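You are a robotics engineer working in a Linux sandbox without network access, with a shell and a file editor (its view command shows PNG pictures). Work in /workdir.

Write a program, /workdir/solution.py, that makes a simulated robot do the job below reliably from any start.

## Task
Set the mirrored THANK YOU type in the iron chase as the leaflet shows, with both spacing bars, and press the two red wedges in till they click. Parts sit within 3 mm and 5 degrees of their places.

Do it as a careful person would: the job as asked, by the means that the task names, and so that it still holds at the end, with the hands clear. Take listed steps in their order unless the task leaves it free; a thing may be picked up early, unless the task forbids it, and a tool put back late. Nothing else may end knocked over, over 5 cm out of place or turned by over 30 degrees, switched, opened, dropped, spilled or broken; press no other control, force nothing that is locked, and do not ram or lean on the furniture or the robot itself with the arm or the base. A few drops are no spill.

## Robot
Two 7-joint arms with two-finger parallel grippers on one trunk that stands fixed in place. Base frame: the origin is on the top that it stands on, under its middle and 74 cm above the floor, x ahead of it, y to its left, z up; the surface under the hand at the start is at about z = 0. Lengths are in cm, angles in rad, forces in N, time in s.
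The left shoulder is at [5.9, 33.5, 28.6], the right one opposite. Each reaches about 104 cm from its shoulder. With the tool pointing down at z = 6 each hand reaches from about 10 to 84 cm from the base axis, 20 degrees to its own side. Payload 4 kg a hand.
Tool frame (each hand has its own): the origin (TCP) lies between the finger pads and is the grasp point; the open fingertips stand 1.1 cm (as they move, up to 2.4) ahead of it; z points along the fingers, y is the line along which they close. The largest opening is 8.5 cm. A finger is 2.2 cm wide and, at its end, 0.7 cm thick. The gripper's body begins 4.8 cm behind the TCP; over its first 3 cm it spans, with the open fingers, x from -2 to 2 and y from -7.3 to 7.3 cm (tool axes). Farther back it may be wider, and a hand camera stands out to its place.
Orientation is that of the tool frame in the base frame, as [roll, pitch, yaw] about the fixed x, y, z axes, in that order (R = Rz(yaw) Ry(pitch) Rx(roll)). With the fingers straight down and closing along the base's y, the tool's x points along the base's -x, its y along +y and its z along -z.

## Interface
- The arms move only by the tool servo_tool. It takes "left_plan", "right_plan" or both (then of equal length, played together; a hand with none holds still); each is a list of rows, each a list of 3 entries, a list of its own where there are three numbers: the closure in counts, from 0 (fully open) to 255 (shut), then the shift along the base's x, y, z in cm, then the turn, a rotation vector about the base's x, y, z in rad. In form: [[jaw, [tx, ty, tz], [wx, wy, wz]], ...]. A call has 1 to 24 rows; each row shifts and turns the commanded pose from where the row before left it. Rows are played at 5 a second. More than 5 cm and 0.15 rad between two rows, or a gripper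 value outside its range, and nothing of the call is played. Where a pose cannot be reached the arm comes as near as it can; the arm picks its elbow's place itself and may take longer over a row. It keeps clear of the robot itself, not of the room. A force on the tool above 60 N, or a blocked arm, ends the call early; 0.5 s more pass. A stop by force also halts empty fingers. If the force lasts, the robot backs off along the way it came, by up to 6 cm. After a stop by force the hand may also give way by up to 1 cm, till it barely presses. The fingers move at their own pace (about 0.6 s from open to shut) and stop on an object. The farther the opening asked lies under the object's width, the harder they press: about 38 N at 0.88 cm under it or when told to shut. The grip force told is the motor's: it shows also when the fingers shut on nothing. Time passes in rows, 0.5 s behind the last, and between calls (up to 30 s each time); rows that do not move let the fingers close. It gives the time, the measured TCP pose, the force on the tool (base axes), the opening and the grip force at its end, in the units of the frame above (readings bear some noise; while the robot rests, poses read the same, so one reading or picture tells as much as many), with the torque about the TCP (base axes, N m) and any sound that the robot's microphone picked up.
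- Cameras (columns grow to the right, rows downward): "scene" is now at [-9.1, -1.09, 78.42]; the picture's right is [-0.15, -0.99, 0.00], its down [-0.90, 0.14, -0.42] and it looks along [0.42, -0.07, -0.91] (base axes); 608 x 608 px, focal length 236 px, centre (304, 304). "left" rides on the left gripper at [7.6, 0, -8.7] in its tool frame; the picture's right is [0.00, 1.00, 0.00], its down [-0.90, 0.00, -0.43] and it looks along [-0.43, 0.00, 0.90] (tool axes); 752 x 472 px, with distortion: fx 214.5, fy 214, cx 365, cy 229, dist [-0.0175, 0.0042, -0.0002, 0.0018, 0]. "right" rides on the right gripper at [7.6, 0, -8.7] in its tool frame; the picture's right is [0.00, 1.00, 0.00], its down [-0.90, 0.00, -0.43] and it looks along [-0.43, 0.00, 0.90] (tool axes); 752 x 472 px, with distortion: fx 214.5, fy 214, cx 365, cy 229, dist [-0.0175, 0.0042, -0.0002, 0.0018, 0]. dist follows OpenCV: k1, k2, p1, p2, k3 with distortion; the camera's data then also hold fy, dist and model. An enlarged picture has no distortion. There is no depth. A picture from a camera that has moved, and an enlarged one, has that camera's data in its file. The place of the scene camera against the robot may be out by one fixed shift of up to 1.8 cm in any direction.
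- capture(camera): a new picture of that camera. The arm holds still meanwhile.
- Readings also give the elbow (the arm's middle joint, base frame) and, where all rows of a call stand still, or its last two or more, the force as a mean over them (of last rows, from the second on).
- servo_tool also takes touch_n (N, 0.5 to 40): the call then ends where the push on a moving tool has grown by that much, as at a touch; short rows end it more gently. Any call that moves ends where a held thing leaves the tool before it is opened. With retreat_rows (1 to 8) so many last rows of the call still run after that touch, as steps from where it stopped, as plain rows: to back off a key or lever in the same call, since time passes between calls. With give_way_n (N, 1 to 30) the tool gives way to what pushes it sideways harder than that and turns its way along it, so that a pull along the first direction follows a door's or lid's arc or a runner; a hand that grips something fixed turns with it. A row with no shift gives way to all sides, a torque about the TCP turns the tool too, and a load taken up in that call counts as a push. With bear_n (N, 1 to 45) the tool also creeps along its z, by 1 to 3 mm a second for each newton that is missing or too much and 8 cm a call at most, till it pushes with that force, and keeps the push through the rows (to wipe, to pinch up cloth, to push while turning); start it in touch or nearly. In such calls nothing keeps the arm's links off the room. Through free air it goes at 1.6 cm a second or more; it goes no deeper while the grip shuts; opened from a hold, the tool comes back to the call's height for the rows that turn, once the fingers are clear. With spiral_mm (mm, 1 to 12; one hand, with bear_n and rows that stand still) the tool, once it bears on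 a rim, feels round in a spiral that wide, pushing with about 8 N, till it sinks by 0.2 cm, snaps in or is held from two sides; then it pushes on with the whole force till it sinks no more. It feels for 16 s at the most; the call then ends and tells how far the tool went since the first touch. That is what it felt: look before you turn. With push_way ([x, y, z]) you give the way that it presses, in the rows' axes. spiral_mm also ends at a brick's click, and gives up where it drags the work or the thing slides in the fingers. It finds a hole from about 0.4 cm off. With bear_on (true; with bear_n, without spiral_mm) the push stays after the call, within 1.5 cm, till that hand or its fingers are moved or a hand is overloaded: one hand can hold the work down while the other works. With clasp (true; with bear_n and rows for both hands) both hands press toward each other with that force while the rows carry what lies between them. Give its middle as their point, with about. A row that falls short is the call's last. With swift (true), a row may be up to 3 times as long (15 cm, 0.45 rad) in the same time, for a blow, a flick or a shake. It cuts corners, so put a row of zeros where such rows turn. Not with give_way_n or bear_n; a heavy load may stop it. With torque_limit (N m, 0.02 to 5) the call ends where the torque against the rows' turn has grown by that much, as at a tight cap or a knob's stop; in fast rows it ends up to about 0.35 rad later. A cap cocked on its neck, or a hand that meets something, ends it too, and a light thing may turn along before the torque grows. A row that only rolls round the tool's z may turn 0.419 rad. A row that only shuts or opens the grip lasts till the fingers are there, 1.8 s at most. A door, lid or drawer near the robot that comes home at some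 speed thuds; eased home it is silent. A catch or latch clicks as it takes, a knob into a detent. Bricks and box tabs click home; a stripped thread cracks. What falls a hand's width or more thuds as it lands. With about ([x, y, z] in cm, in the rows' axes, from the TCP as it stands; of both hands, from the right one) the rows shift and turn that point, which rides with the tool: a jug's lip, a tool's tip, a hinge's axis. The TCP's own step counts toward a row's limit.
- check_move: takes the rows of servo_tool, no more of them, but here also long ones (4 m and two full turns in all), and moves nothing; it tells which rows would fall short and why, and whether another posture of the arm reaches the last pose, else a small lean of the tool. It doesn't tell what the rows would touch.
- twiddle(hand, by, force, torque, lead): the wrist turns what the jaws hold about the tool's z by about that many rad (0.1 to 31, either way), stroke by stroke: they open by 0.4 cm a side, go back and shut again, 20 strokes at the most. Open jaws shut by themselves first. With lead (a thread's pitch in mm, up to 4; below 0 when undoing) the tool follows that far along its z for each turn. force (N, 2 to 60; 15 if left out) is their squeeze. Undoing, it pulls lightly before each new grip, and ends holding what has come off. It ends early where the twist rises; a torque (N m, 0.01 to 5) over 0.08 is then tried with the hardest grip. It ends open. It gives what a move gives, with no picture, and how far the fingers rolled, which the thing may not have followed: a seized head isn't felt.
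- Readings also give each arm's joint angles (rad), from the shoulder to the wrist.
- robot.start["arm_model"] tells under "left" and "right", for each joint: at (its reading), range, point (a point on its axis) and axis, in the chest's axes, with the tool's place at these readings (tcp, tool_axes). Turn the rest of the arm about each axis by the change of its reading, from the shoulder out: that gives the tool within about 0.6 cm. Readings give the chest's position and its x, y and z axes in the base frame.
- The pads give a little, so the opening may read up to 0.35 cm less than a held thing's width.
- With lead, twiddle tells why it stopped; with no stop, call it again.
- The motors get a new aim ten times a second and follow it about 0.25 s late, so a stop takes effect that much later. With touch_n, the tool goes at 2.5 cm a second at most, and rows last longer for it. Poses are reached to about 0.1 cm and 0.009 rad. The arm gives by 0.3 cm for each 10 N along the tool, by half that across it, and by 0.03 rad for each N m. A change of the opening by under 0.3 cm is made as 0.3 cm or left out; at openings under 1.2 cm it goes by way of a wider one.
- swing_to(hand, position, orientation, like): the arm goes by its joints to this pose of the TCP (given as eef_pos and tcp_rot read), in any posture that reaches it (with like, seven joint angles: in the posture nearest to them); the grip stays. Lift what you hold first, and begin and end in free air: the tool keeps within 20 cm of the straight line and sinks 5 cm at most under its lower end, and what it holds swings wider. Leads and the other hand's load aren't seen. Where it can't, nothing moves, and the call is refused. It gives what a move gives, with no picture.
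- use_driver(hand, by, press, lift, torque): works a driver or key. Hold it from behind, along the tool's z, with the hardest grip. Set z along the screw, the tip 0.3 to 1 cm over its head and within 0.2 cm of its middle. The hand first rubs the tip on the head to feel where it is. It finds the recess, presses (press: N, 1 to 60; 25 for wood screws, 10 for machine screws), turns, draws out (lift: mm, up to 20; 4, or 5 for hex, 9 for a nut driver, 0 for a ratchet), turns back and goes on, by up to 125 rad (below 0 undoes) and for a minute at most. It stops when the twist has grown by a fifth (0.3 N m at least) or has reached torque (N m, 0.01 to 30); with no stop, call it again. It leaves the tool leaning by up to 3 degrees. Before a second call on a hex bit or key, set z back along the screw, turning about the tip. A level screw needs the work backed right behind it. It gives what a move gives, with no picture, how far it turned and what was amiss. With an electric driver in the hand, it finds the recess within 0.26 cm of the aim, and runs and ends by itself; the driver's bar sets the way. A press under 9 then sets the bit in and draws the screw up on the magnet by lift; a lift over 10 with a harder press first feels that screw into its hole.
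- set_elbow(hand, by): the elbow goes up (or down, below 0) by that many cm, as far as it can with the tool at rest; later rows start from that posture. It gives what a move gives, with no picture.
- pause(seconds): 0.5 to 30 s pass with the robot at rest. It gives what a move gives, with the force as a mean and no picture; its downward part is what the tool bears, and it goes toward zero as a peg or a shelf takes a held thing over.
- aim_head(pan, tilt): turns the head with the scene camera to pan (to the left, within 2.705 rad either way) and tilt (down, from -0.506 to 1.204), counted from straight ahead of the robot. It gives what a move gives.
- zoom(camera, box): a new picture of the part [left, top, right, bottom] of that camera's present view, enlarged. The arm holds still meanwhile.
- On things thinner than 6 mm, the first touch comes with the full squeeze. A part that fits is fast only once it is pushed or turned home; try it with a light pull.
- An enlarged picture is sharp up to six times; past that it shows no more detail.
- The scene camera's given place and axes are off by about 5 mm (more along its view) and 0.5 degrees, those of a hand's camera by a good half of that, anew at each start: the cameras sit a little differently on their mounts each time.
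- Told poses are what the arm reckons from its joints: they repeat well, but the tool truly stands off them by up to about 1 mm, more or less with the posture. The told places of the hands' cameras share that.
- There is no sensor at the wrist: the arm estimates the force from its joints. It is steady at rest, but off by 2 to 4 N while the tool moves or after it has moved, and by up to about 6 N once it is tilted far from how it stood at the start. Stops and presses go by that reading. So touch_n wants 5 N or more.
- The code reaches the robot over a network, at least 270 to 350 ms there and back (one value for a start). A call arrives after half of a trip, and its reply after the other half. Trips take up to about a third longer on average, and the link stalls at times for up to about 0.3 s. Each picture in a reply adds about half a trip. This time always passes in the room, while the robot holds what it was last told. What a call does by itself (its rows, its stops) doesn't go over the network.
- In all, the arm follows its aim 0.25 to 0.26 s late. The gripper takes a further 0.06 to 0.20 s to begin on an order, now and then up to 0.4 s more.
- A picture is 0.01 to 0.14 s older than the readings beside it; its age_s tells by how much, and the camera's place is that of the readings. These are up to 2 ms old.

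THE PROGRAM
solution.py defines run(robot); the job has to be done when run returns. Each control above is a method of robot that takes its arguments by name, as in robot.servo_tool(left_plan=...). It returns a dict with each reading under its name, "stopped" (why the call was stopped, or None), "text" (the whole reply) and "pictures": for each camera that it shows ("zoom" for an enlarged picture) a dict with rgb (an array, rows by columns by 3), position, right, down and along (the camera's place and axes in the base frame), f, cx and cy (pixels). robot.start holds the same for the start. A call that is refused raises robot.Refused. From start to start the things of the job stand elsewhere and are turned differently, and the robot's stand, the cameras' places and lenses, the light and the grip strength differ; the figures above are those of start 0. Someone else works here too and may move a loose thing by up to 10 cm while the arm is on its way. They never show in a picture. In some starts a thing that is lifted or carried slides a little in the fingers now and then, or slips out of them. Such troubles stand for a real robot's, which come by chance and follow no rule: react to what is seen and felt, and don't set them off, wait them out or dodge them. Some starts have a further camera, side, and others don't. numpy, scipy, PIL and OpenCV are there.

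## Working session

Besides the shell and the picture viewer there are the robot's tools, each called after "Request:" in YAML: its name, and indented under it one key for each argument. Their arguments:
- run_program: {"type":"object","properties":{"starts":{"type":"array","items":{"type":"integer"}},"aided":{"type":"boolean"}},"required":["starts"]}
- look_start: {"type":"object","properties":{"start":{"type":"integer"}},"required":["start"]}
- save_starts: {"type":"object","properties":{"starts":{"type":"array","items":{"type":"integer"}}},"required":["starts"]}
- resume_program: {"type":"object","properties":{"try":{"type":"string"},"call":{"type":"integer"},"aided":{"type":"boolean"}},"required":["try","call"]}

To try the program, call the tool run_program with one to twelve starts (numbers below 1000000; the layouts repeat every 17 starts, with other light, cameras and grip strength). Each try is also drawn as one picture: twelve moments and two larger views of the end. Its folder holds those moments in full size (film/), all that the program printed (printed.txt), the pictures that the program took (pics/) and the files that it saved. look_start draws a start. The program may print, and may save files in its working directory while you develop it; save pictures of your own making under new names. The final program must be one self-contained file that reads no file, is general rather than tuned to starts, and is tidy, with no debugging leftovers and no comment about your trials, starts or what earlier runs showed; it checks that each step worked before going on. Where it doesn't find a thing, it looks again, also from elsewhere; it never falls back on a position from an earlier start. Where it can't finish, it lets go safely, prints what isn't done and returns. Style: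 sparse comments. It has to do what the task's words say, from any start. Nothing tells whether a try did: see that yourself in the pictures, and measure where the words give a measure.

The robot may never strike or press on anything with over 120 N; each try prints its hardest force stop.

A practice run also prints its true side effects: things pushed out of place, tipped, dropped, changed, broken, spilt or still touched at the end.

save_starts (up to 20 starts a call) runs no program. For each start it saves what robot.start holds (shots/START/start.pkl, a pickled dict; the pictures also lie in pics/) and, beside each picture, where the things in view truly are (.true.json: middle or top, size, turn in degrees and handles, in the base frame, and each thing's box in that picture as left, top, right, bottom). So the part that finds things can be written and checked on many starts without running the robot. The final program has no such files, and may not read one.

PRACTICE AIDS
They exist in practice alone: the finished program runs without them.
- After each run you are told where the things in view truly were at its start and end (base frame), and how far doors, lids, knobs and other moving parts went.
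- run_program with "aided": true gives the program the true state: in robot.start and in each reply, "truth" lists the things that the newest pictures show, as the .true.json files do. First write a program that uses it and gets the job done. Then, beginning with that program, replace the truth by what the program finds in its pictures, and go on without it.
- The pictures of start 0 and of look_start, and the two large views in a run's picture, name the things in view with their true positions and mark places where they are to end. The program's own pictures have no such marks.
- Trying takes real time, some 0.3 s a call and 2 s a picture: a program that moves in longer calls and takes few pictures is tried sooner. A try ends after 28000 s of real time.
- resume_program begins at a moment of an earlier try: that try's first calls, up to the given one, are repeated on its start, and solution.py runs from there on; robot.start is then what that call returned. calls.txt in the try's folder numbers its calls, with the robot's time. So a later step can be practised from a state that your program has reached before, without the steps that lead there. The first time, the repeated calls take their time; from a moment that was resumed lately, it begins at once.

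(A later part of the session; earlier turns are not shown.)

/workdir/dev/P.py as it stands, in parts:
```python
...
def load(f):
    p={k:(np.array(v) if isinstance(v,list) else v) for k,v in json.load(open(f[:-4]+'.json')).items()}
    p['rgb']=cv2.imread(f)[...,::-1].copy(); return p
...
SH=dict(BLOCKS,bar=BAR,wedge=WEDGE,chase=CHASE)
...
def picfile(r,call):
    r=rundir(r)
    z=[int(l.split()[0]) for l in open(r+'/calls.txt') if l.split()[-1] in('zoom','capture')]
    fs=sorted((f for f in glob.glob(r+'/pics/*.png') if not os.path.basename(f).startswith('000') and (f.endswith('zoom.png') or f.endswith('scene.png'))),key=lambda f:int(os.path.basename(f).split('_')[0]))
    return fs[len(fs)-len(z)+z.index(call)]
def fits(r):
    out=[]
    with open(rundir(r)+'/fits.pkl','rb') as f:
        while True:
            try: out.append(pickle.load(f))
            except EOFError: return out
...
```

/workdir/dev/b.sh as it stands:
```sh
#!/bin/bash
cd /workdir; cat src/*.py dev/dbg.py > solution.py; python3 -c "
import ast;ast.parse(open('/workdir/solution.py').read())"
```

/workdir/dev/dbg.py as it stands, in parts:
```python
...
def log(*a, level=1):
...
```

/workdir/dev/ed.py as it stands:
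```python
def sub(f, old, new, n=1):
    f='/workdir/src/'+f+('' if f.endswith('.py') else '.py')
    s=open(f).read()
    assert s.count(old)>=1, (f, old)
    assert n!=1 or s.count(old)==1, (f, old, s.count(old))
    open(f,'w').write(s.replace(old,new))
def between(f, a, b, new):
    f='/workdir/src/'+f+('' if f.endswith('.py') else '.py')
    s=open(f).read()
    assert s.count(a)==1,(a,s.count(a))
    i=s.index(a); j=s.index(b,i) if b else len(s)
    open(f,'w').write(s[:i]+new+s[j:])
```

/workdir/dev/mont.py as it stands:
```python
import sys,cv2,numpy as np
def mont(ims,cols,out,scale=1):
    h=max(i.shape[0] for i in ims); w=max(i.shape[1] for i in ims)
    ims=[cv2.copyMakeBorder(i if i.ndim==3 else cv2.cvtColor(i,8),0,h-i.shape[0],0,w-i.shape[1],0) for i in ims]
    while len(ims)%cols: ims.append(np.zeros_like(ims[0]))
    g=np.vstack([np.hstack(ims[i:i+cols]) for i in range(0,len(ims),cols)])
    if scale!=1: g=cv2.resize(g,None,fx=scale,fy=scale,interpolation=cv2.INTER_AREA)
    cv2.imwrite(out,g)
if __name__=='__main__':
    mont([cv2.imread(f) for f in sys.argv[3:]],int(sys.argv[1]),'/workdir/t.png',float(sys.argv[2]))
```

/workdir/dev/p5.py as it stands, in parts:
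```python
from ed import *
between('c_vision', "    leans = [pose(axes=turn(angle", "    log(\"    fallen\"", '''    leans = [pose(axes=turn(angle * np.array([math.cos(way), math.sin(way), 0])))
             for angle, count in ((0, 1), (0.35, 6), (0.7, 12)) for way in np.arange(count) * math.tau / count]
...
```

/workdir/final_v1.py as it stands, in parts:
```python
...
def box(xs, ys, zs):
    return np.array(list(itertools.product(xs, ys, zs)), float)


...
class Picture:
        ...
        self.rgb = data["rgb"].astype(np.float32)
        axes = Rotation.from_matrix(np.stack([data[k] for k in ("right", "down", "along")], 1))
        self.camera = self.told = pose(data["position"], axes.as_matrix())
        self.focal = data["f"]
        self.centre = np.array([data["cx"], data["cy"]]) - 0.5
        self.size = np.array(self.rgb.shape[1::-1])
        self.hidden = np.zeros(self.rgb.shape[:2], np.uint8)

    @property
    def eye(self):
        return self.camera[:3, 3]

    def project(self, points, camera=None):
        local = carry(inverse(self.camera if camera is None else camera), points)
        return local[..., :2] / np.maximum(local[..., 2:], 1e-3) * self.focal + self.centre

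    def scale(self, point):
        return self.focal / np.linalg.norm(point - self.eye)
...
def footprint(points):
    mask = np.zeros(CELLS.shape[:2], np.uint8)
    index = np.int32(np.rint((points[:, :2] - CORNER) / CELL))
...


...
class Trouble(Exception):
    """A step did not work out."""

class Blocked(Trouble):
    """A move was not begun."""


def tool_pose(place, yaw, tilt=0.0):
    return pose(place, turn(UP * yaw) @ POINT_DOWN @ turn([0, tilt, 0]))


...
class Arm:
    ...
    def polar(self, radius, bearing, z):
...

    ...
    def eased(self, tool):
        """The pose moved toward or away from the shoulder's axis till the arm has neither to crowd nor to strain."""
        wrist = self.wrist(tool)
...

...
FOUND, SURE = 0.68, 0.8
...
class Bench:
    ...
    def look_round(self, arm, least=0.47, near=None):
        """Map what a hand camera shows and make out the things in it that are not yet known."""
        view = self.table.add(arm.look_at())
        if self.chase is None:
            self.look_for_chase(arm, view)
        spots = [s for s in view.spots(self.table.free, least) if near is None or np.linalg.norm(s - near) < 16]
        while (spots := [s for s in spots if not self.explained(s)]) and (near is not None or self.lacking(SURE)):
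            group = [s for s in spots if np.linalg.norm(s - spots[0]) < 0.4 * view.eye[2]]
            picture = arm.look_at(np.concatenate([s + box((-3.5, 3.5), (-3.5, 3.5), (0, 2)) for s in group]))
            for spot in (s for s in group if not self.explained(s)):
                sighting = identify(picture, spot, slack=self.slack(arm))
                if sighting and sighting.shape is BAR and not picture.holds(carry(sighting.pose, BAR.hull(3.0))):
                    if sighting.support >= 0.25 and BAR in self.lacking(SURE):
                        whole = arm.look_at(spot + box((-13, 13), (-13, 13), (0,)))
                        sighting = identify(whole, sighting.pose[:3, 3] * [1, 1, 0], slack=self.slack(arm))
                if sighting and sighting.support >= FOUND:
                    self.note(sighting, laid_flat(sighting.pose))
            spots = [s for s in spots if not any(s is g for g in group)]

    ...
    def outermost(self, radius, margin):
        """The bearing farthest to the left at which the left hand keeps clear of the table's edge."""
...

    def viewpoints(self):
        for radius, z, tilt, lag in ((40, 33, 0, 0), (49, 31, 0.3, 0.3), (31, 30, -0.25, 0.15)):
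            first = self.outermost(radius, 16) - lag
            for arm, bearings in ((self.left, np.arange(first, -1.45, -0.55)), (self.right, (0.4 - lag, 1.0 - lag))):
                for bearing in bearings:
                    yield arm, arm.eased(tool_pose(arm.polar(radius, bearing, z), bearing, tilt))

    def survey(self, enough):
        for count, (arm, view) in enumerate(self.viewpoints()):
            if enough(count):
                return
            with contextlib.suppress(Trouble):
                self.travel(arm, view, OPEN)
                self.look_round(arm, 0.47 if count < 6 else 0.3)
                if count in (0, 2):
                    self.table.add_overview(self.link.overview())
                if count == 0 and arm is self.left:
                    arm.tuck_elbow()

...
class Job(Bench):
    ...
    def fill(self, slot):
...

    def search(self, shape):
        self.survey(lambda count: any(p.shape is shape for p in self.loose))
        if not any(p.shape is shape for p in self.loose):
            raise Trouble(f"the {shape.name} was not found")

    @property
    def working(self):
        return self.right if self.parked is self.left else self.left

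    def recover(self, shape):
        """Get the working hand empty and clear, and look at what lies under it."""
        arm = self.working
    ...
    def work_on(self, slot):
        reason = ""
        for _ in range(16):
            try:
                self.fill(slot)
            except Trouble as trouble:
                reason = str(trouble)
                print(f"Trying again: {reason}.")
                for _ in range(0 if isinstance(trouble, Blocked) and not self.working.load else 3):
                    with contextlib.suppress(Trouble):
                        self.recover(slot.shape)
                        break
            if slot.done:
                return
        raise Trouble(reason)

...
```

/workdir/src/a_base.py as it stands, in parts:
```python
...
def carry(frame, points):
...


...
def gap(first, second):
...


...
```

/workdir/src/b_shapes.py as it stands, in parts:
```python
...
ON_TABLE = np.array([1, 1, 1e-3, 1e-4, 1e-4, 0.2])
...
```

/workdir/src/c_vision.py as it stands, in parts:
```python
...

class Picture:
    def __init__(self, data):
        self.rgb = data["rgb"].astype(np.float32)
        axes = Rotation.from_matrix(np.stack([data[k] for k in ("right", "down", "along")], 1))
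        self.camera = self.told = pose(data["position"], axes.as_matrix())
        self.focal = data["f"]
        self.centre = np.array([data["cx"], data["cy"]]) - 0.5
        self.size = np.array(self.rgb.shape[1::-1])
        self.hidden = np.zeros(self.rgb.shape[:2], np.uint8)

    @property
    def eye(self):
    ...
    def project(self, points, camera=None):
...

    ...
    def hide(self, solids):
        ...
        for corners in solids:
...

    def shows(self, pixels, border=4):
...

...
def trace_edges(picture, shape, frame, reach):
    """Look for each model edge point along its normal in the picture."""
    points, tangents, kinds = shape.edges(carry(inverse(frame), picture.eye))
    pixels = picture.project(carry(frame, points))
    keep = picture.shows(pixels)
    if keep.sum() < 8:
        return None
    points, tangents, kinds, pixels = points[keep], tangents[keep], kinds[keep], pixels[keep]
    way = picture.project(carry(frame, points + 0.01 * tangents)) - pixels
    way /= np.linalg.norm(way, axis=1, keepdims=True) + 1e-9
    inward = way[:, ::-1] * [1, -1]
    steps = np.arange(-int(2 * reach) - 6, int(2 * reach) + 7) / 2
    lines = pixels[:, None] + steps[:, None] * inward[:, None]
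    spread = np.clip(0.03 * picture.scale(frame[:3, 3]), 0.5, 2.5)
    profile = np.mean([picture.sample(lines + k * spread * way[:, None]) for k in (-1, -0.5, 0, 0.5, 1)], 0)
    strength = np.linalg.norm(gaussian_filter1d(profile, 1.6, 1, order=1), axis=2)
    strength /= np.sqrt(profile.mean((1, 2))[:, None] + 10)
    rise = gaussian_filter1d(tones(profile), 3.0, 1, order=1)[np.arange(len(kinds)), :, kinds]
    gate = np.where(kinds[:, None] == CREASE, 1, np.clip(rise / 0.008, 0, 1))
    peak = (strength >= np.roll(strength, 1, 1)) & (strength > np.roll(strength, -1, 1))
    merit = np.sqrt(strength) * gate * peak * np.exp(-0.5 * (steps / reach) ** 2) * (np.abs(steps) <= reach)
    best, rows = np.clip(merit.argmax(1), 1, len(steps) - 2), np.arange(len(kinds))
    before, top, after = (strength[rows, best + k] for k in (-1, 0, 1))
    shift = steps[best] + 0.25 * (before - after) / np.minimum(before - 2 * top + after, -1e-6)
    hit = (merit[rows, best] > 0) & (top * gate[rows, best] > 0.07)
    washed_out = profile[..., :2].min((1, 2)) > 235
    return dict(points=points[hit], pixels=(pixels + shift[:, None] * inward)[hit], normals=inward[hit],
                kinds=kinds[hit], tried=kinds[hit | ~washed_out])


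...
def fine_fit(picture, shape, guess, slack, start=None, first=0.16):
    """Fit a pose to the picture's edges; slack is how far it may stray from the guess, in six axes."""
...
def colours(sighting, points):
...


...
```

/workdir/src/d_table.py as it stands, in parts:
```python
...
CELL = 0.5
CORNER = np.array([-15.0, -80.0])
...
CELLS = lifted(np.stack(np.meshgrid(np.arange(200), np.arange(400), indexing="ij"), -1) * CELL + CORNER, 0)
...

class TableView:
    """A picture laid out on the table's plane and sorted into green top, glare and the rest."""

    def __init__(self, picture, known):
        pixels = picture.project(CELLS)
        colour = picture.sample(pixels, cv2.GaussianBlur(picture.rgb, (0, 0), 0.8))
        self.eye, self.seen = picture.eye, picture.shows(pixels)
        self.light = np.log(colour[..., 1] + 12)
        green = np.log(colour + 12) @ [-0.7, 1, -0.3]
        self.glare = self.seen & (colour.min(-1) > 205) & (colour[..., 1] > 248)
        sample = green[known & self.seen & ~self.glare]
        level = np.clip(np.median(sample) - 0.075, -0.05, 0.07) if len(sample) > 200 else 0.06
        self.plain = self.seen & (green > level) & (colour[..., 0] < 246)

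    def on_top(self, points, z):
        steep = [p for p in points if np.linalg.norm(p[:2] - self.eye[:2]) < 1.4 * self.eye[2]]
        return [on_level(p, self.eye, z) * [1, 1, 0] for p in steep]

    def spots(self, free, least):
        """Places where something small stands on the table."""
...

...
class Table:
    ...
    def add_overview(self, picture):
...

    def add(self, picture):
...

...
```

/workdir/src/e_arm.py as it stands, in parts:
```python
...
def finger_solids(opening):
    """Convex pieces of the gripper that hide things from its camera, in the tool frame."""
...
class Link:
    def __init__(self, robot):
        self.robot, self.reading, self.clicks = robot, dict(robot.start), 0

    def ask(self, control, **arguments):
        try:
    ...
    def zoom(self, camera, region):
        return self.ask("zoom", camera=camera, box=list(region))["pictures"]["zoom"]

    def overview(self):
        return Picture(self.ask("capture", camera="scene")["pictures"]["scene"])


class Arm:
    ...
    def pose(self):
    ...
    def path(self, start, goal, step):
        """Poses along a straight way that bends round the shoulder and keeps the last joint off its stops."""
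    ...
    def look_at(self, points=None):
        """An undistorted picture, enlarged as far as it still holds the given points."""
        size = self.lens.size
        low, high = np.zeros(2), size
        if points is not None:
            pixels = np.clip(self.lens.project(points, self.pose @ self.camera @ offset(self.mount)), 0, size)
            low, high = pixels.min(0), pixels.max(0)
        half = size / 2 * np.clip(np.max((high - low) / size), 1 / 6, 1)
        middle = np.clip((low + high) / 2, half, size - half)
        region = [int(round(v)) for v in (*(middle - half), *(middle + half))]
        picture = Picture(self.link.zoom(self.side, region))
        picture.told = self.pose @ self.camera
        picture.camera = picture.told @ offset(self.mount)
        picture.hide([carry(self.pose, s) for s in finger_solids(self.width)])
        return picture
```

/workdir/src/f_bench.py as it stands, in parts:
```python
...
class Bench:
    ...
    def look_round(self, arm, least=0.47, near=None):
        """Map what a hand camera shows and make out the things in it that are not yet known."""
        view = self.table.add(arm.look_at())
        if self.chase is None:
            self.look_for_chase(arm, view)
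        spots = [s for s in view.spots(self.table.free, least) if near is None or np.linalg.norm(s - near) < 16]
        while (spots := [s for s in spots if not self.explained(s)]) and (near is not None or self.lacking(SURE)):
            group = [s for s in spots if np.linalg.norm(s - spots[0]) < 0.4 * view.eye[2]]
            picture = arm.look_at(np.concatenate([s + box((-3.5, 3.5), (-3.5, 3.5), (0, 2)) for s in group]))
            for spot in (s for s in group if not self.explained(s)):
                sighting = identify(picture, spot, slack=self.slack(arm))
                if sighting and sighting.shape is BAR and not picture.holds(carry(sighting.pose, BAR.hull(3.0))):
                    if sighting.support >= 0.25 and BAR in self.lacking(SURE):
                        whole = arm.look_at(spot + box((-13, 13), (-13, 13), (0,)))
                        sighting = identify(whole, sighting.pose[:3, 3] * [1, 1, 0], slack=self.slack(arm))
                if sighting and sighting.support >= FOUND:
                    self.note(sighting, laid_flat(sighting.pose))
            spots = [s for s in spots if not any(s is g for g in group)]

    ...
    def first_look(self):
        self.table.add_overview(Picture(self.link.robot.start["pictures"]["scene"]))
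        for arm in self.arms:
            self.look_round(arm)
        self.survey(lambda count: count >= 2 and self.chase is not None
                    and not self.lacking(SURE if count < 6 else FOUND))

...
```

```bash
cd /workdir/dev && python3 - <<'E'
from ed import *
sub('c_vision','''class Picture:
    def __init__(self, data):
        self.rgb = data["rgb"].astype(np.float32)
''','''TABLE_TINT = np.float32([0.865, 1.0, 0.8])


class Picture:
    def __init__(self, data, gains=np.float32([1, 1, 1])):
        rgb, self.full = data["rgb"] * gains, 255 * np.minimum(gains, 1)
        self.rgb = np.where(data["rgb"] > 250, np.maximum(rgb, rgb[..., 1:2] * TABLE_TINT), rgb)
''')
sub('c_vision','''profile[..., :2].min((1, 2)) > 235''','''(profile / picture.full)[..., :2].min((1, 2)) > 0.92''')
sub('d_table','''class TableView:
''','''def greenness(rgb):
    return np.log(rgb + 12) @ [-0.7, 1, -0.3]


def white_balance(picture):
    """Gains that give the table, the greenest large thing in view, its proper tint."""
    pixels = picture.project(CELLS[30:120])
    colour = picture.sample(pixels, cv2.GaussianBlur(picture.rgb, (0, 0), 0.8))
    colour = colour[picture.shows(pixels) & (colour.max(-1) < 245) & (colour[..., 1] > 50)] + 4
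    if len(colour) < 500:
        return np.ones(3, np.float32)
    band = colour[np.argsort(greenness(colour))[int(0.7 * len(colour)):int(0.9 * len(colour))]]
    return TABLE_TINT * np.median(band[:, 1:2] / band, 0)


class TableView:
''')
between('d_table','''        green = np.log(colour + 12) @ [-0.7, 1, -0.3]
''','''    def on_top''','''        green, filled = greenness(colour), colour / picture.full
        self.glare = self.seen & (filled.min(-1) > 0.8) & (filled[..., 1] > 0.97)
        known = known & self.seen & ~self.glare
        sample = green[known]
        level = np.clip(np.median(sample) - 0.075, -0.05, 0.07) if len(sample) > 200 else 0.06
        self.plain = self.seen & (green > level) & (filled[..., 0] < 0.965)
        # Where a warm camera cuts off even the table's red, blue alone has to tell.
        cut = self.seen & (filled[..., 0] >= 0.965) & (colour[..., 1] * TABLE_TINT[0] > 0.9 * picture.full[0])
        if (cut & known).sum() > 200:
            blue = np.log(colour[..., 2] + 12) - self.light
            self.plain |= cut & (np.abs(blue - np.median(blue[cut & known])) < 0.05)

''')
sub('e_arm','''dict(robot.start), 0
''','''dict(robot.start), 0
        self.gains = {camera: white_balance(Picture(data)) for camera, data in robot.start["pictures"].items()}
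''')
sub('e_arm','''        return self.ask("zoom", camera=camera, box=list(region))["pictures"]["zoom"]''',
'''        return Picture(self.ask("zoom", camera=camera, box=list(region))["pictures"]["zoom"], self.gains[camera])''')
sub('e_arm','''["pictures"]["scene"])''','''["pictures"]["scene"], self.gains["scene"])''')
sub('e_arm','''picture = Picture(self.link.zoom(self.side, region))''','''picture = self.link.zoom(self.side, region)''')
sub('f_bench','''Picture(self.link.robot.start["pictures"]["scene"])''','''Picture(self.link.robot.start["pictures"]["scene"], self.link.gains["scene"])''')
E
cat > c4.py <<'E'
from P import *
def views(s,cast=None,cams=('left','right')):
    st=pickle.load(open(f'/workdir/shots/{s}/start.pkl','rb'))
    D=st['pictures']
    if cast is not None:
        for c in cams: D[c]=dict(D[c],rgb=np.clip(D[c]['rgb']*np.array(cast),0,255).astype(np.uint8))
    G={c:white_balance(Picture(d)) for c,d in D.items()}
    T=Table(); T.add_overview(Picture(D['scene'],G['scene'])); out={}
    for c in ('left','right'):
        p=Picture(D[c],G[c]); tool=pose(st[c+'_eef_pos'],Rotation.from_euler('xyz',st[c+'_tcp_rot']).as_matrix())
        p.hide([carry(tool,x) for x in finger_solids(8.52)])
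        v=T.add(p); out[c]=(p,v,v.spots(T.free,.47),G[c])
    return T,out
def panel(p,v,spots):
    col=p.sample(p.project(CELLS),cv2.GaussianBlur(p.rgb,(0,0),.8)); im=np.clip(col[...,::-1],0,255).astype(np.uint8); im[~v.seen]=0
    m=im.copy(); m[v.plain]//=3; m[v.glare]=(255,0,255)
    for s in spots: cv2.circle(m,tuple(np.int32((s[:2]-CORNER)/CELL)[::-1]),5,(0,255,255),1)
    return [x[::-1,::-1][40:] for x in (im,m)]
if __name__=='__main__':
    ims=[]
    for s,c,cast in((156,'right',None),(71,'left',None),(4,'left',None),(0,'left',(1.6,.83,.52)),(9,'left',(1.6,.83,.52)),(3,'left',(1.3,.9,.7)),(5,'left',(1.6,.83,.52)),(9,'left',(.7,1,1.3))):
        T,o=views(s,cast,(c,)); print(s,c,o[c][3],o[c][0].rgb.dtype); ims+=panel(*o[c][:3])
    mont(ims,4,'/workdir/t.png',1.2)
E
python3 c4.py
```

```text
156 right [0.51 1.   1.48] float32
71 left [1.28 1.   0.89] float32
4 left [0.81 1.   1.14] float32
0 left [0.53 1.   1.63] float32
9 left [0.52 1.   1.65] float32
3 left [0.7  1.   1.27] float32
5 left [0.55 1.   1.49] float32
9 left [1.38 1.   0.81] float32
```

View /workdir/t.png

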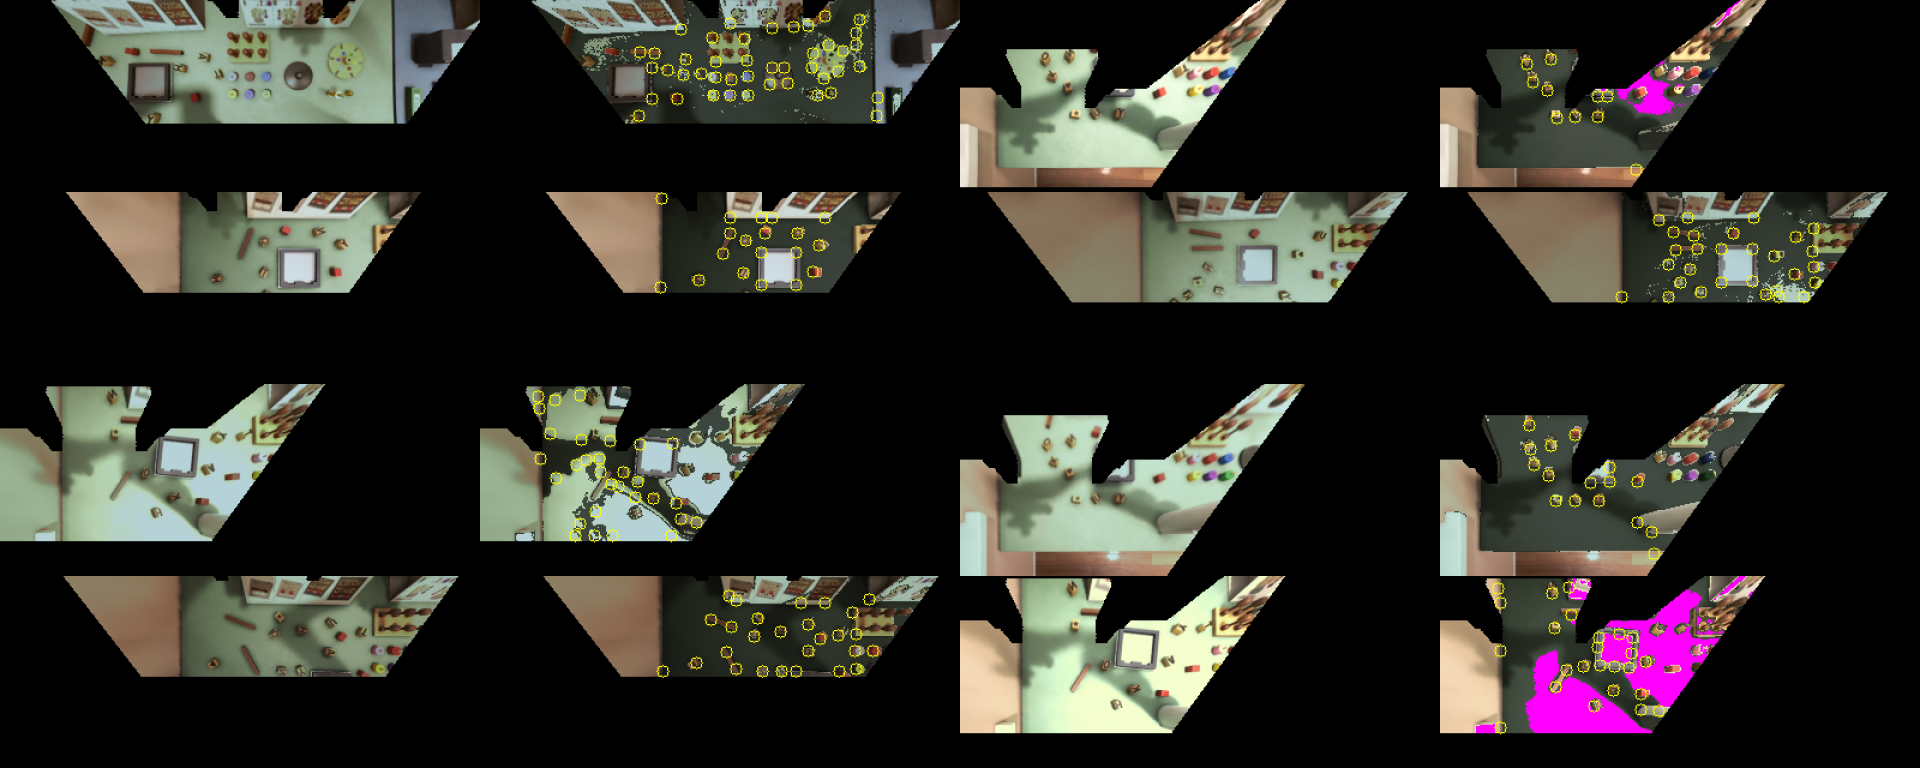

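```bash
cd /workdir/dev && python3 - <<'E'
from ed import *
sub('e_arm','''class Blocked(Trouble):
    """A move was not begun."""
''','''class Blocked(Trouble):
    """A move was not begun."""


class Lost(Trouble):
    """A thing is nowhere to be seen."""
''')
between('f_bench','''    def viewpoints(self):''','''            if enough(count):''','''    def viewpoints(self, shift):
        for radius, z, tilt, lag in ((40, 33, 0, 0), (49, 31, 0.3, 0.3), (31, 30, -0.25, 0.15)):
            lag += shift
            first = self.outermost(radius, 16) - lag
            for arm, bearings in ((self.left, np.arange(first, -1.45, -0.55)), (self.right, (0.4 - lag, 1.0 - lag))):
                for bearing in bearings:
                    yield arm, arm.eased(tool_pose(arm.polar(radius, bearing, z), bearing, tilt))

    def survey(self, enough, shift=0.0):
        for count, (arm, view) in enumerate(self.viewpoints(shift)):
''')
sub('f_bench','''0.47 if count < 6 else 0.3)''','''0.47 if count < 6 and not shift else 0.3)''')
between('g_job','''    def search(self, shape):''','''    @property
    def working''','''    def search(self, shape):
        """Go over the table again; then from other places, doubting what has been made out so far."""
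        for shift in (0.0, 0.2, 0.37):
            self.survey(lambda count: any(p.shape is shape for p in self.loose), shift)
            if any(p.shape is shape for p in self.loose):
                return
            for part in self.loose:
                part.quality = min(part.quality, FOUND)
        raise Lost(f"the {shape.name} was not found")

''')
sub('g_job','''                self.fill(slot)
            except Trouble as trouble:''','''                self.fill(slot)
            except Lost:
                raise
            except Trouble as trouble:''')
sub('g_job','''        if self.chase is None:
            raise Trouble("the chase was not found")''','''        if self.chase is None:
            self.survey(lambda count: self.chase is not None, 0.2)
        if self.chase is None:
            raise Lost("the chase was not found")''')
E
sed -i 's/Picture(self.link.zoom/Picture(self.link.zoom/' dbg.py
cat > c5.py <<'E'
import sys
from P import *
import types
old=types.ModuleType('old'); exec(open('/workdir/final_v1.py').read(),old.__dict__)
new=sys.modules['P']
def run(M,st,s):
    D=st['pictures']
    mk=(lambda c:M.Picture(D[c],white_balance(Picture(D[c])))) if M is new else (lambda c:M.Picture(D[c]))
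    T=M.Table(); T.add_overview(mk('scene')); hit=tot=extra=0; wrong=0; top=T.top.sum()
    for c in ('left','right'):
        p=mk(c); tool=pose(st[c+'_eef_pos'],Rotation.from_euler('xyz',st[c+'_tcp_rot']).as_matrix())
        p.hide([carry(tool,x) for x in finger_solids(8.52)])
        v=T.add(p); sp=v.spots(T.free,.47); extra+=len(sp)
        for t in json.load(open(f'/workdir/shots/{s}/pics/000_{c}.true.json'))['things']:
            q=np.array(t['centre'])
            if any(k in t['name'] for k in('block','wedge')) and p.shows(p.project(q+box((-4,0,4),(-4,0,4),(0,)))).all() and np.linalg.norm((q-p.eye)[:2])<.9*p.eye[2]:
                tot+=1; hit+=any(np.linalg.norm((x-q)[:2])<2.5 for x in sp)
    for c in ('scene','left','right'):
        for t in json.load(open(f'/workdir/shots/{s}/pics/000_{c}.true.json'))['things']:
            if t['name']=='leaflet':
                f=pose([*t['centre'][:2],0],yaw=math.radians(t['yaw'])); w=min(t['size'][:2])/2-2; l=max(t['size'][:2])/2-2
                wrong=max(wrong,(T.free&footprint(carry(f,box((-l,l),(-w,w),(0,))))).sum())
    return hit,tot,extra,wrong,top,T.free.sum(),T.wall
R=[]
for s in sorted(int(x) for x in os.listdir('/workdir/shots')):
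    st=pickle.load(open(f'/workdir/shots/{s}/start.pkl','rb'))
    a,b=run(old,st,s),run(new,st,s); R.append((a,b))
    if b[0]<b[1] or a[0]<a[1] or b[3]>a[3]+10 or a[3]>b[3]+10 or abs(a[6]-b[6])>1.5 or abs(a[5]-b[5])>.08*a[5]: print(s,np.array(a),np.array(b))
print(np.sum(R,0))
E
python3 c5.py
```

```text
134 [    9.      9.     63.      0.  24062.  20371.     48.5] [    9.      9.     60.      0.  26419.  22755.     48.5]
148 [    6.      6.     49.    425.  50371.  37896.    120.5] [    6.     6.    48.     0. 25353. 21156.    44.]
155 [    7.      7.     60.      0.  33003.  33205.    103.5] [    7.      7.     58.      0.  29800.  30270.    103.5]
156 [    4.      7.     29.      0.  23553.  24626.    102.5] [    7.      7.     73.      0.  23756.  28678.    102.5]
165 [    8.      8.     59.      0.  19262.  19037.     43.5] [    8.      8.     60.      0.  27383.  23289.     43.5]
173 [    7.     7.    65.     0. 23815. 31736.   104.] [    7.     7.    66.     0. 23224. 28202.   104.]
[[   1179.     1182.     7989.      425.  3530797.  3527956.     9569.5]
 [   1182.     1182.     8073.        0.  3484039.  3483574.     9491.5]]
```

```bash
cd /workdir/dev && cat > c6.py <<'E'
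from c4 import *
ims=[]
for s in map(int,sys.argv[1:]):
    st=pickle.load(open(f'/workdir/shots/{s}/start.pkl','rb')); d=st['pictures']['scene']; p=Picture(d,white_balance(Picture(d)))
    T,o=views(s)
    im=np.clip(p.sample(p.project(CELLS))[...,::-1],0,255).astype(np.uint8); m=im.copy(); m[T.free]//=3; m[T.top,2]=120
    ims+=[x[::-1,::-1] for x in(im,m)]
mont(ims,4,'/workdir/t.png',0.9)
E
python3 c6.py 134 165 155 173 148 156
```

```text
(no output)
```

View /workdir/t.png

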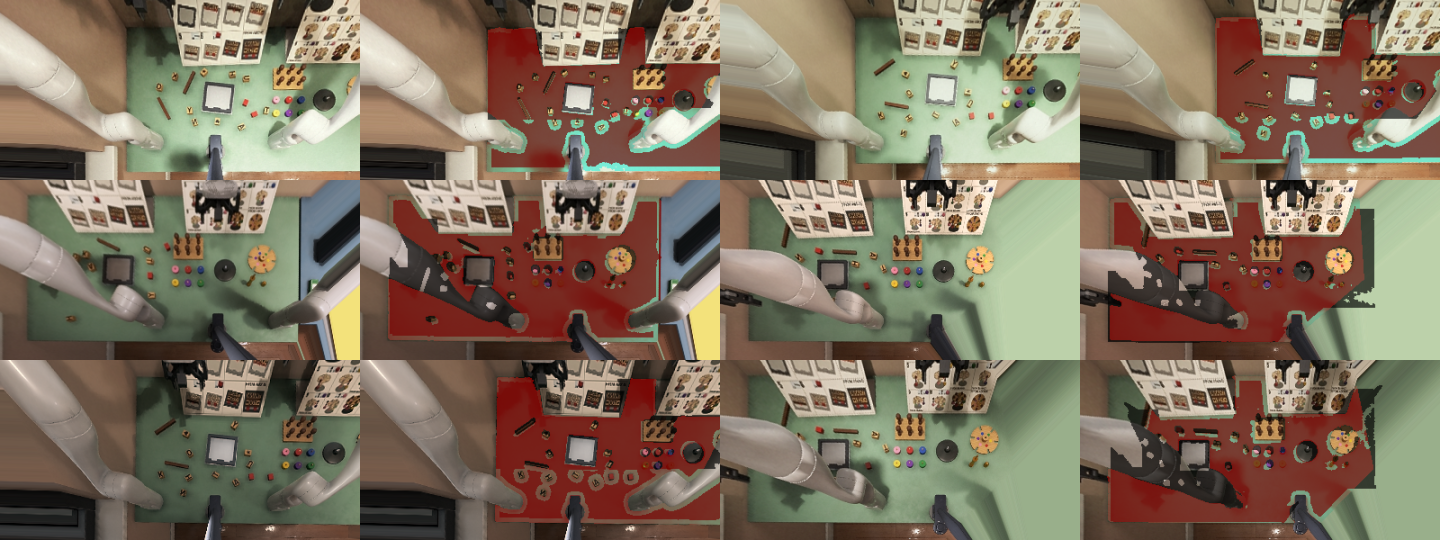

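Request:
save_starts:
  starts: [199,200,201,202,203,204,205,206,207,208,209,210,211,212,213,214,215,216,217,218]

```text
shots/199: start.pkl, pics/000_scene.true.json, pics/000_right.true.json, pics/000_left.true.json
shots/200: start.pkl, pics/000_scene.true.json, pics/000_right.true.json, pics/000_left.true.json
shots/201: start.pkl, pics/000_scene.true.json, pics/000_right.true.json, pics/000_left.true.json
shots/202: start.pkl, pics/000_scene.true.json, pics/000_right.true.json, pics/000_left.true.json
shots/203: start.pkl, pics/000_scene.true.json, pics/000_right.true.json, pics/000_left.true.json
shots/204: start.pkl, pics/000_scene.true.json, pics/000_right.true.json, pics/000_left.true.json
shots/205: start.pkl, pics/000_scene.true.json, pics/000_right.true.json, pics/000_left.true.json
shots/206: start.pkl, pics/000_scene.true.json, pics/000_right.true.json, pics/000_left.true.json
shots/207: start.pkl, pics/000_scene.true.json, pics/000_right.true.json, pics/000_left.true.json
shots/208: start.pkl, pics/000_scene.true.json, pics/000_right.true.json, pics/000_left.true.json
shots/209: start.pkl, pics/000_scene.true.json, pics/000_right.true.json, pics/000_left.true.json
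shots/210: start.pkl, pics/000_scene.true.json, pics/000_right.true.json, pics/000_left.true.json
shots/211: start.pkl, pics/000_scene.true.json, pics/000_right.true.json, pics/000_left.true.json
shots/212: start.pkl, pics/000_scene.true.json, pics/000_right.true.json, pics/000_left.true.json
shots/213: start.pkl, pics/000_scene.true.json, pics/000_right.true.json, pics/000_left.true.json
shots/214: start.pkl, pics/000_scene.true.json, pics/000_right.true.json, pics/000_left.true.json
shots/215: start.pkl, pics/000_scene.true.json, pics/000_right.true.json, pics/000_left.true.json
shots/216: start.pkl, pics/000_scene.true.json, pics/000_right.true.json, pics/000_left.true.json
shots/217: start.pkl, pics/000_scene.true.json, pics/000_right.true.json, pics/000_left.true.json
shots/218: start.pkl, pics/000_scene.true.json, pics/000_right.true.json, pics/000_left.true.json
```

Request:
save_starts:
  starts: [219,220,221,222,223,224,225,226,227,228,229,230,231,232,233,234,235,236,237,238]

```text
shots/219: start.pkl, pics/000_scene.true.json, pics/000_right.true.json, pics/000_left.true.json
shots/220: start.pkl, pics/000_scene.true.json, pics/000_right.true.json, pics/000_left.true.json
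shots/221: start.pkl, pics/000_scene.true.json, pics/000_right.true.json, pics/000_left.true.json
shots/222: start.pkl, pics/000_scene.true.json, pics/000_right.true.json, pics/000_left.true.json
shots/223: start.pkl, pics/000_scene.true.json, pics/000_right.true.json, pics/000_left.true.json
shots/224: start.pkl, pics/000_scene.true.json, pics/000_right.true.json, pics/000_left.true.json
shots/225: start.pkl, pics/000_scene.true.json, pics/000_right.true.json, pics/000_left.true.json
shots/226: start.pkl, pics/000_scene.true.json, pics/000_right.true.json, pics/000_left.true.json
shots/227: start.pkl, pics/000_scene.true.json, pics/000_right.true.json, pics/000_left.true.json
shots/228: start.pkl, pics/000_scene.true.json, pics/000_right.true.json, pics/000_left.true.json
shots/229: start.pkl, pics/000_scene.true.json, pics/000_right.true.json, pics/000_left.true.json
shots/230: start.pkl, pics/000_scene.true.json, pics/000_right.true.json, pics/000_left.true.json
shots/231: start.pkl, pics/000_scene.true.json, pics/000_right.true.json, pics/000_left.true.json
shots/232: start.pkl, pics/000_scene.true.json, pics/000_right.true.json, pics/000_left.true.json
shots/233: start.pkl, pics/000_scene.true.json, pics/000_right.true.json, pics/000_left.true.json
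shots/234: start.pkl, pics/000_scene.true.json, pics/000_right.true.json, pics/000_left.true.json
shots/235: start.pkl, pics/000_scene.true.json, pics/000_right.true.json, pics/000_left.true.json
shots/236: start.pkl, pics/000_scene.true.json, pics/000_right.true.json, pics/000_left.true.json
shots/237: start.pkl, pics/000_scene.true.json, pics/000_right.true.json, pics/000_left.true.json
shots/238: start.pkl, pics/000_scene.true.json, pics/000_right.true.json, pics/000_left.true.json
```

Request:
save_starts:
  starts: [239,240,241,242,243,244,245,246,247,248,249,250,251,252,253,254,255,256,257,258]

```text
shots/239: start.pkl, pics/000_scene.true.json, pics/000_right.true.json, pics/000_left.true.json
shots/240: start.pkl, pics/000_scene.true.json, pics/000_right.true.json, pics/000_left.true.json
shots/241: start.pkl, pics/000_scene.true.json, pics/000_right.true.json, pics/000_left.true.json
shots/242: start.pkl, pics/000_scene.true.json, pics/000_right.true.json, pics/000_left.true.json
shots/243: start.pkl, pics/000_scene.true.json, pics/000_right.true.json, pics/000_left.true.json
shots/244: start.pkl, pics/000_scene.true.json, pics/000_right.true.json, pics/000_left.true.json
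shots/245: start.pkl, pics/000_scene.true.json, pics/000_right.true.json, pics/000_left.true.json
shots/246: start.pkl, pics/000_scene.true.json, pics/000_right.true.json, pics/000_left.true.json
shots/247: start.pkl, pics/000_scene.true.json, pics/000_right.true.json, pics/000_left.true.json
shots/248: start.pkl, pics/000_scene.true.json, pics/000_right.true.json, pics/000_left.true.json
shots/249: start.pkl, pics/000_scene.true.json, pics/000_right.true.json, pics/000_left.true.json
shots/250: start.pkl, pics/000_scene.true.json, pics/000_right.true.json, pics/000_left.true.json
shots/251: start.pkl, pics/000_scene.true.json, pics/000_right.true.json, pics/000_left.true.json
shots/252: start.pkl, pics/000_scene.true.json, pics/000_right.true.json, pics/000_left.true.json
shots/253: start.pkl, pics/000_scene.true.json, pics/000_right.true.json, pics/000_left.true.json
shots/254: start.pkl, pics/000_scene.true.json, pics/000_right.true.json, pics/000_left.true.json
shots/255: start.pkl, pics/000_scene.true.json, pics/000_right.true.json, pics/000_left.true.json
shots/256: start.pkl, pics/000_scene.true.json, pics/000_right.true.json, pics/000_left.true.json
shots/257: start.pkl, pics/000_scene.true.json, pics/000_right.true.json, pics/000_left.true.json
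shots/258: start.pkl, pics/000_scene.true.json, pics/000_right.true.json, pics/000_left.true.json
```

Request:
save_starts:
  starts: [259,260,261,262,263,264,265,266,267,268,269,270,271,272,273,274,275,276,277,278]

```text
shots/259: start.pkl, pics/000_scene.true.json, pics/000_right.true.json, pics/000_left.true.json
shots/260: start.pkl, pics/000_scene.true.json, pics/000_right.true.json, pics/000_left.true.json
shots/261: start.pkl, pics/000_scene.true.json, pics/000_right.true.json, pics/000_left.true.json
shots/262: start.pkl, pics/000_scene.true.json, pics/000_right.true.json, pics/000_left.true.json
shots/263: start.pkl, pics/000_scene.true.json, pics/000_right.true.json, pics/000_left.true.json
shots/264: start.pkl, pics/000_scene.true.json, pics/000_right.true.json, pics/000_left.true.json
shots/265: start.pkl, pics/000_scene.true.json, pics/000_right.true.json, pics/000_left.true.json
shots/266: start.pkl, pics/000_scene.true.json, pics/000_right.true.json, pics/000_left.true.json
shots/267: start.pkl, pics/000_scene.true.json, pics/000_right.true.json, pics/000_left.true.json
shots/268: start.pkl, pics/000_scene.true.json, pics/000_right.true.json, pics/000_left.true.json
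shots/269: start.pkl, pics/000_scene.true.json, pics/000_right.true.json, pics/000_left.true.json
shots/270: start.pkl, pics/000_scene.true.json, pics/000_right.true.json, pics/000_left.true.json
shots/271: start.pkl, pics/000_scene.true.json, pics/000_right.true.json, pics/000_left.true.json
shots/272: start.pkl, pics/000_scene.true.json, pics/000_right.true.json, pics/000_left.true.json
shots/273: start.pkl, pics/000_scene.true.json, pics/000_right.true.json, pics/000_left.true.json
shots/274: start.pkl, pics/000_scene.true.json, pics/000_right.true.json, pics/000_left.true.json
shots/275: start.pkl, pics/000_scene.true.json, pics/000_right.true.json, pics/000_left.true.json
shots/276: start.pkl, pics/000_scene.true.json, pics/000_right.true.json, pics/000_left.true.json
shots/277: start.pkl, pics/000_scene.true.json, pics/000_right.true.json, pics/000_left.true.json
shots/278: start.pkl, pics/000_scene.true.json, pics/000_right.true.json, pics/000_left.true.json
```

Request:
save_starts:
  starts: [279,280,281,282,283,284,285,286,287,288,289,290,291,292,293,294,295,296,297,298]

```text
shots/279: start.pkl, pics/000_scene.true.json, pics/000_right.true.json, pics/000_left.true.json
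shots/280: start.pkl, pics/000_scene.true.json, pics/000_right.true.json, pics/000_left.true.json
shots/281: start.pkl, pics/000_scene.true.json, pics/000_right.true.json, pics/000_left.true.json
shots/282: start.pkl, pics/000_scene.true.json, pics/000_right.true.json, pics/000_left.true.json
shots/283: start.pkl, pics/000_scene.true.json, pics/000_right.true.json, pics/000_left.true.json
shots/284: start.pkl, pics/000_scene.true.json, pics/000_right.true.json, pics/000_left.true.json
shots/285: start.pkl, pics/000_scene.true.json, pics/000_right.true.json, pics/000_left.true.json
shots/286: start.pkl, pics/000_scene.true.json, pics/000_right.true.json, pics/000_left.true.json
shots/287: start.pkl, pics/000_scene.true.json, pics/000_right.true.json, pics/000_left.true.json
shots/288: start.pkl, pics/000_scene.true.json, pics/000_right.true.json, pics/000_left.true.json
shots/289: start.pkl, pics/000_scene.true.json, pics/000_right.true.json, pics/000_left.true.json
shots/290: start.pkl, pics/000_scene.true.json, pics/000_right.true.json, pics/000_left.true.json
shots/291: start.pkl, pics/000_scene.true.json, pics/000_right.true.json, pics/000_left.true.json
shots/292: start.pkl, pics/000_scene.true.json, pics/000_right.true.json, pics/000_left.true.json
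shots/293: start.pkl, pics/000_scene.true.json, pics/000_right.true.json, pics/000_left.true.json
shots/294: start.pkl, pics/000_scene.true.json, pics/000_right.true.json, pics/000_left.true.json
shots/295: start.pkl, pics/000_scene.true.json, pics/000_right.true.json, pics/000_left.true.json
shots/296: start.pkl, pics/000_scene.true.json, pics/000_right.true.json, pics/000_left.true.json
shots/297: start.pkl, pics/000_scene.true.json, pics/000_right.true.json, pics/000_left.true.json
shots/298: start.pkl, pics/000_scene.true.json, pics/000_right.true.json, pics/000_left.true.json
```

```bash
cd /workdir/dev && cat > c7.py <<'E'
from P import *
R={}
srcs={int(x):f'/workdir/shots/{x}/pics' for x in os.listdir('/workdir/shots')}
ran={}
for d in glob.glob('/workdir/runs/02[058]_start*'): ran[int(d.split('start')[1])]=d+'/pics'
srcs={**ran,**srcs}
for s,d in sorted(srcs.items()):
    for c in('scene','left','right'):
        p=Picture(load(f'{d}/000_{c}.png')); g=white_balance(p); G=p.rgb[...,1]
        px=p.project(CELLS[30:120]); col=p.sample(px)[p.shows(px)]; q=Picture(load(f'{d}/000_{c}.png'),g); gr=greenness(q.sample(px)[p.shows(px)])
        tab=col[gr>.08][:,1]
        hp=G-cv2.GaussianBlur(G,(0,0),1.5); b=cv2.GaussianBlur(G,(0,0),2); grad=np.hypot(cv2.Sobel(b,-1,1,0),cv2.Sobel(b,-1,0,1))/8
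        flat=(cv2.dilate(grad,np.ones((7,7)))<1.2)&(b>70)&(b<230); noise=hp[flat].std()
        g1=np.hypot(cv2.Sobel(G,-1,1,0),cv2.Sobel(G,-1,0,1))/8; top=grad>np.percentile(grad,99)
        sharp=np.percentile(g1[top]/grad[top],75)
        R[s,c]=(np.log(g[0]),np.log(g[2]),np.median(tab),(G[:250]>250).mean(),noise,sharp)
pickle.dump(R,open('/tmp/m.pkl','wb'))
for c in('scene','left','right'):
    K=[k for k in R if k[1]==c]; A=np.array([R[k] for k in K])
    for j,n in enumerate(('gainR','gainB','tableG','clip','noise','sharp')):
        o=np.argsort(A[:,j]); rr=[A[i,j] for i,k in enumerate(K) if k[0] in ran]
        print(c,n,'med %.2f'%np.median(A[:,j]),'ran %.2f..%.2f'%(min(rr),max(rr)),'lo',[(K[i][0],round(float(A[i,j]),2)) for i in o[:4]],'hi',[(K[i][0],round(float(A[i,j]),2)) for i in o[::-1][:4]])
E
python3 c7.py
```

```text
scene gainR med 0.01 ran -0.11..0.08 lo [(26, -0.12), (41, -0.11), (124, -0.1), (34, -0.09)] hi [(148, 0.2), (263, 0.17), (113, 0.13), (199, 0.09)]
scene gainB med 0.01 ran -0.05..0.11 lo [(170, -0.13), (250, -0.11), (223, -0.1), (263, -0.08)] hi [(26, 0.13), (245, 0.13), (298, 0.11), (45, 0.11)]
scene tableG med 144.25 ran 81.39..214.12 lo [(105, 72.85), (228, 74.62), (114, 75.71), (275, 77.6)] hi [(277, 222.38), (146, 214.46), (53, 214.12), (60, 213.63)]
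scene clip med 0.01 ran 0.00..0.46 lo [(298, 0.0), (56, 0.0), (51, 0.0), (231, 0.0)] hi [(3, 0.49), (54, 0.46), (181, 0.44), (258, 0.32)]
scene noise med 1.27 ran 0.71..2.47 lo [(193, 0.65), (298, 0.69), (77, 0.71), (215, 0.73)] hi [(67, 2.47), (223, 2.39), (277, 2.38), (66, 2.33)]
scene sharp med 2.75 ran 2.14..3.21 lo [(65, 2.14), (198, 2.19), (266, 2.24), (196, 2.29)] hi [(7, 3.22), (277, 3.22), (49, 3.21), (4, 3.18)]
left gainR med -0.01 ran -0.07..0.25 lo [(4, -0.21), (249, -0.18), (277, -0.14), (233, -0.11)] hi [(71, 0.25), (252, 0.13), (160, 0.11), (209, 0.11)]
left gainB med 0.01 ran -0.12..0.12 lo [(71, -0.12), (167, -0.1), (6, -0.09), (203, -0.09)] hi [(249, 0.13), (4, 0.13), (45, 0.12), (114, 0.11)]
left tableG med 173.36 ran 130.88..217.16 lo [(159, 108.77), (295, 123.93), (206, 130.77), (61, 130.88)] hi [(3, 230.73), (276, 230.04), (21, 229.0), (245, 226.36)]
left clip med 0.00 ran 0.00..0.21 lo [(297, 0.0), (2, 0.0), (295, 0.0), (4, 0.0)] hi [(9, 0.35), (35, 0.32), (123, 0.23), (232, 0.23)]
left noise med 1.13 ran 0.62..2.07 lo [(259, 0.6), (228, 0.6), (145, 0.61), (4, 0.61)] hi [(194, 2.28), (147, 2.26), (28, 2.24), (268, 2.23)]
left sharp med 2.29 ran 1.85..2.80 lo [(264, 1.8), (166, 1.81), (183, 1.84), (54, 1.85)] hi [(19, 2.9), (282, 2.9), (274, 2.87), (275, 2.87)]
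right gainR med -0.00 ran -0.10..0.12 lo [(156, -0.67), (193, -0.1), (174, -0.1), (41, -0.1)] hi [(39, 0.12), (120, 0.12), (15, 0.11), (165, 0.1)]
right gainB med 0.00 ran -0.08..0.12 lo [(223, -0.12), (274, -0.1), (6, -0.09), (21, -0.09)] hi [(156, 0.39), (174, 0.13), (119, 0.12), (77, 0.12)]
right tableG med 175.04 ran 131.02..238.15 lo [(102, 112.41), (4, 113.5), (149, 124.19), (18, 127.64)] hi [(53, 238.15), (130, 235.36), (11, 222.33), (164, 219.41)]
right clip med 0.00 ran 0.00..0.30 lo [(0, 0.0), (298, 0.0), (297, 0.0), (4, 0.0)] hi [(130, 0.35), (53, 0.3), (23, 0.25), (49, 0.23)]
right noise med 1.18 ran 0.63..2.26 lo [(74, 0.63), (174, 0.65), (197, 0.65), (202, 0.65)] hi [(2, 2.27), (183, 2.27), (208, 2.26), (53, 2.26)]
right sharp med 2.35 ran 1.86..2.88 lo [(26, 1.81), (205, 1.81), (217, 1.83), (33, 1.85)] hi [(59, 2.88), (149, 2.87), (5, 2.87), (186, 2.85)]
```

```bash
cd /workdir/dev && cat > c8.py <<'E'
from P import *
import P as M
def red(s):
    grid=np.linspace(-.4,.4,7); top=colours(s,box(grid,grid,(1,))*s.shape.size); return np.median(np.log(top+12)@[1,-1.5,.5])
out={}
for r in sorted(glob.glob('/workdir/runs/025_start*'))+sorted(glob.glob('/workdir/runs/020_start*'))[:6]:
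    G={c:white_balance(Picture(load(f'{r}/pics/000_{c}.png'))) for c in('left','right')}
    z=[int(l.split()[0]) for l in open(r+'/calls.txt') if l.split()[-1] in('zoom','capture')]
    fs=sorted((f for f in glob.glob(r+'/pics/*.png') if not os.path.basename(f).startswith('000') and (f.endswith('zoom.png') or f.endswith('scene.png'))),key=lambda f:int(os.path.basename(f).split('_')[0]))
    for d in fits(r):
        if d['kind']!='identify' or not d['name'] or d['support']<.68: continue
        data=load(fs[len(fs)-len(z)+z.index(d['call'])]); v=[]
        for g in(np.ones(3,np.float32),G[d['side']]):
            p=Picture(data,g); p.camera,p.told=d['camera'],d['told']; p.hide([carry(d['tool'],s) for s in finger_solids(d['width'])])
            s=fine_fit(p,SH[d['name']],d['pose'],ON_TABLE); v+=[s.support,red(s),gap(s.pose,d['pose'])]
        out.setdefault(d['name'] if d['name'] in('bar','wedge') else 'block',[]).append(v)
for k,v in out.items():
    v=np.array(v); print(k,len(v),'dsupport',np.percentile(v[:,3]-v[:,0],[0,5,50,95,100]),'red raw',np.percentile(v[:,1],[0,5,50,95,100]),'red wb',np.percentile(v[:,4],[0,5,50,95,100]),'gap',v[:,5].max())
E
python3 c8.py; ./b.sh
```

```text
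block 409 dsupport [-0.02 -0.01  0.    0.01  0.02] red raw [-0.11 -0.02  0.04  0.09  0.15] red wb [-0.14 -0.03  0.04  0.1   0.13] gap 0.0667428596865031
bar 129 dsupport [-0.01  0.    0.    0.    0.02] red raw [0.15 0.19 0.25 0.3  0.33] red wb [0.13 0.19 0.25 0.29 0.3 ] gap 0.1472228125041854
wedge 79 dsupport [-0.04 -0.    0.    0.    0.02] red raw [0.36 0.57 0.89 1.06 1.1 ] red wb [0.35 0.55 0.89 1.04 1.09] gap 0.0008805907097506008
```

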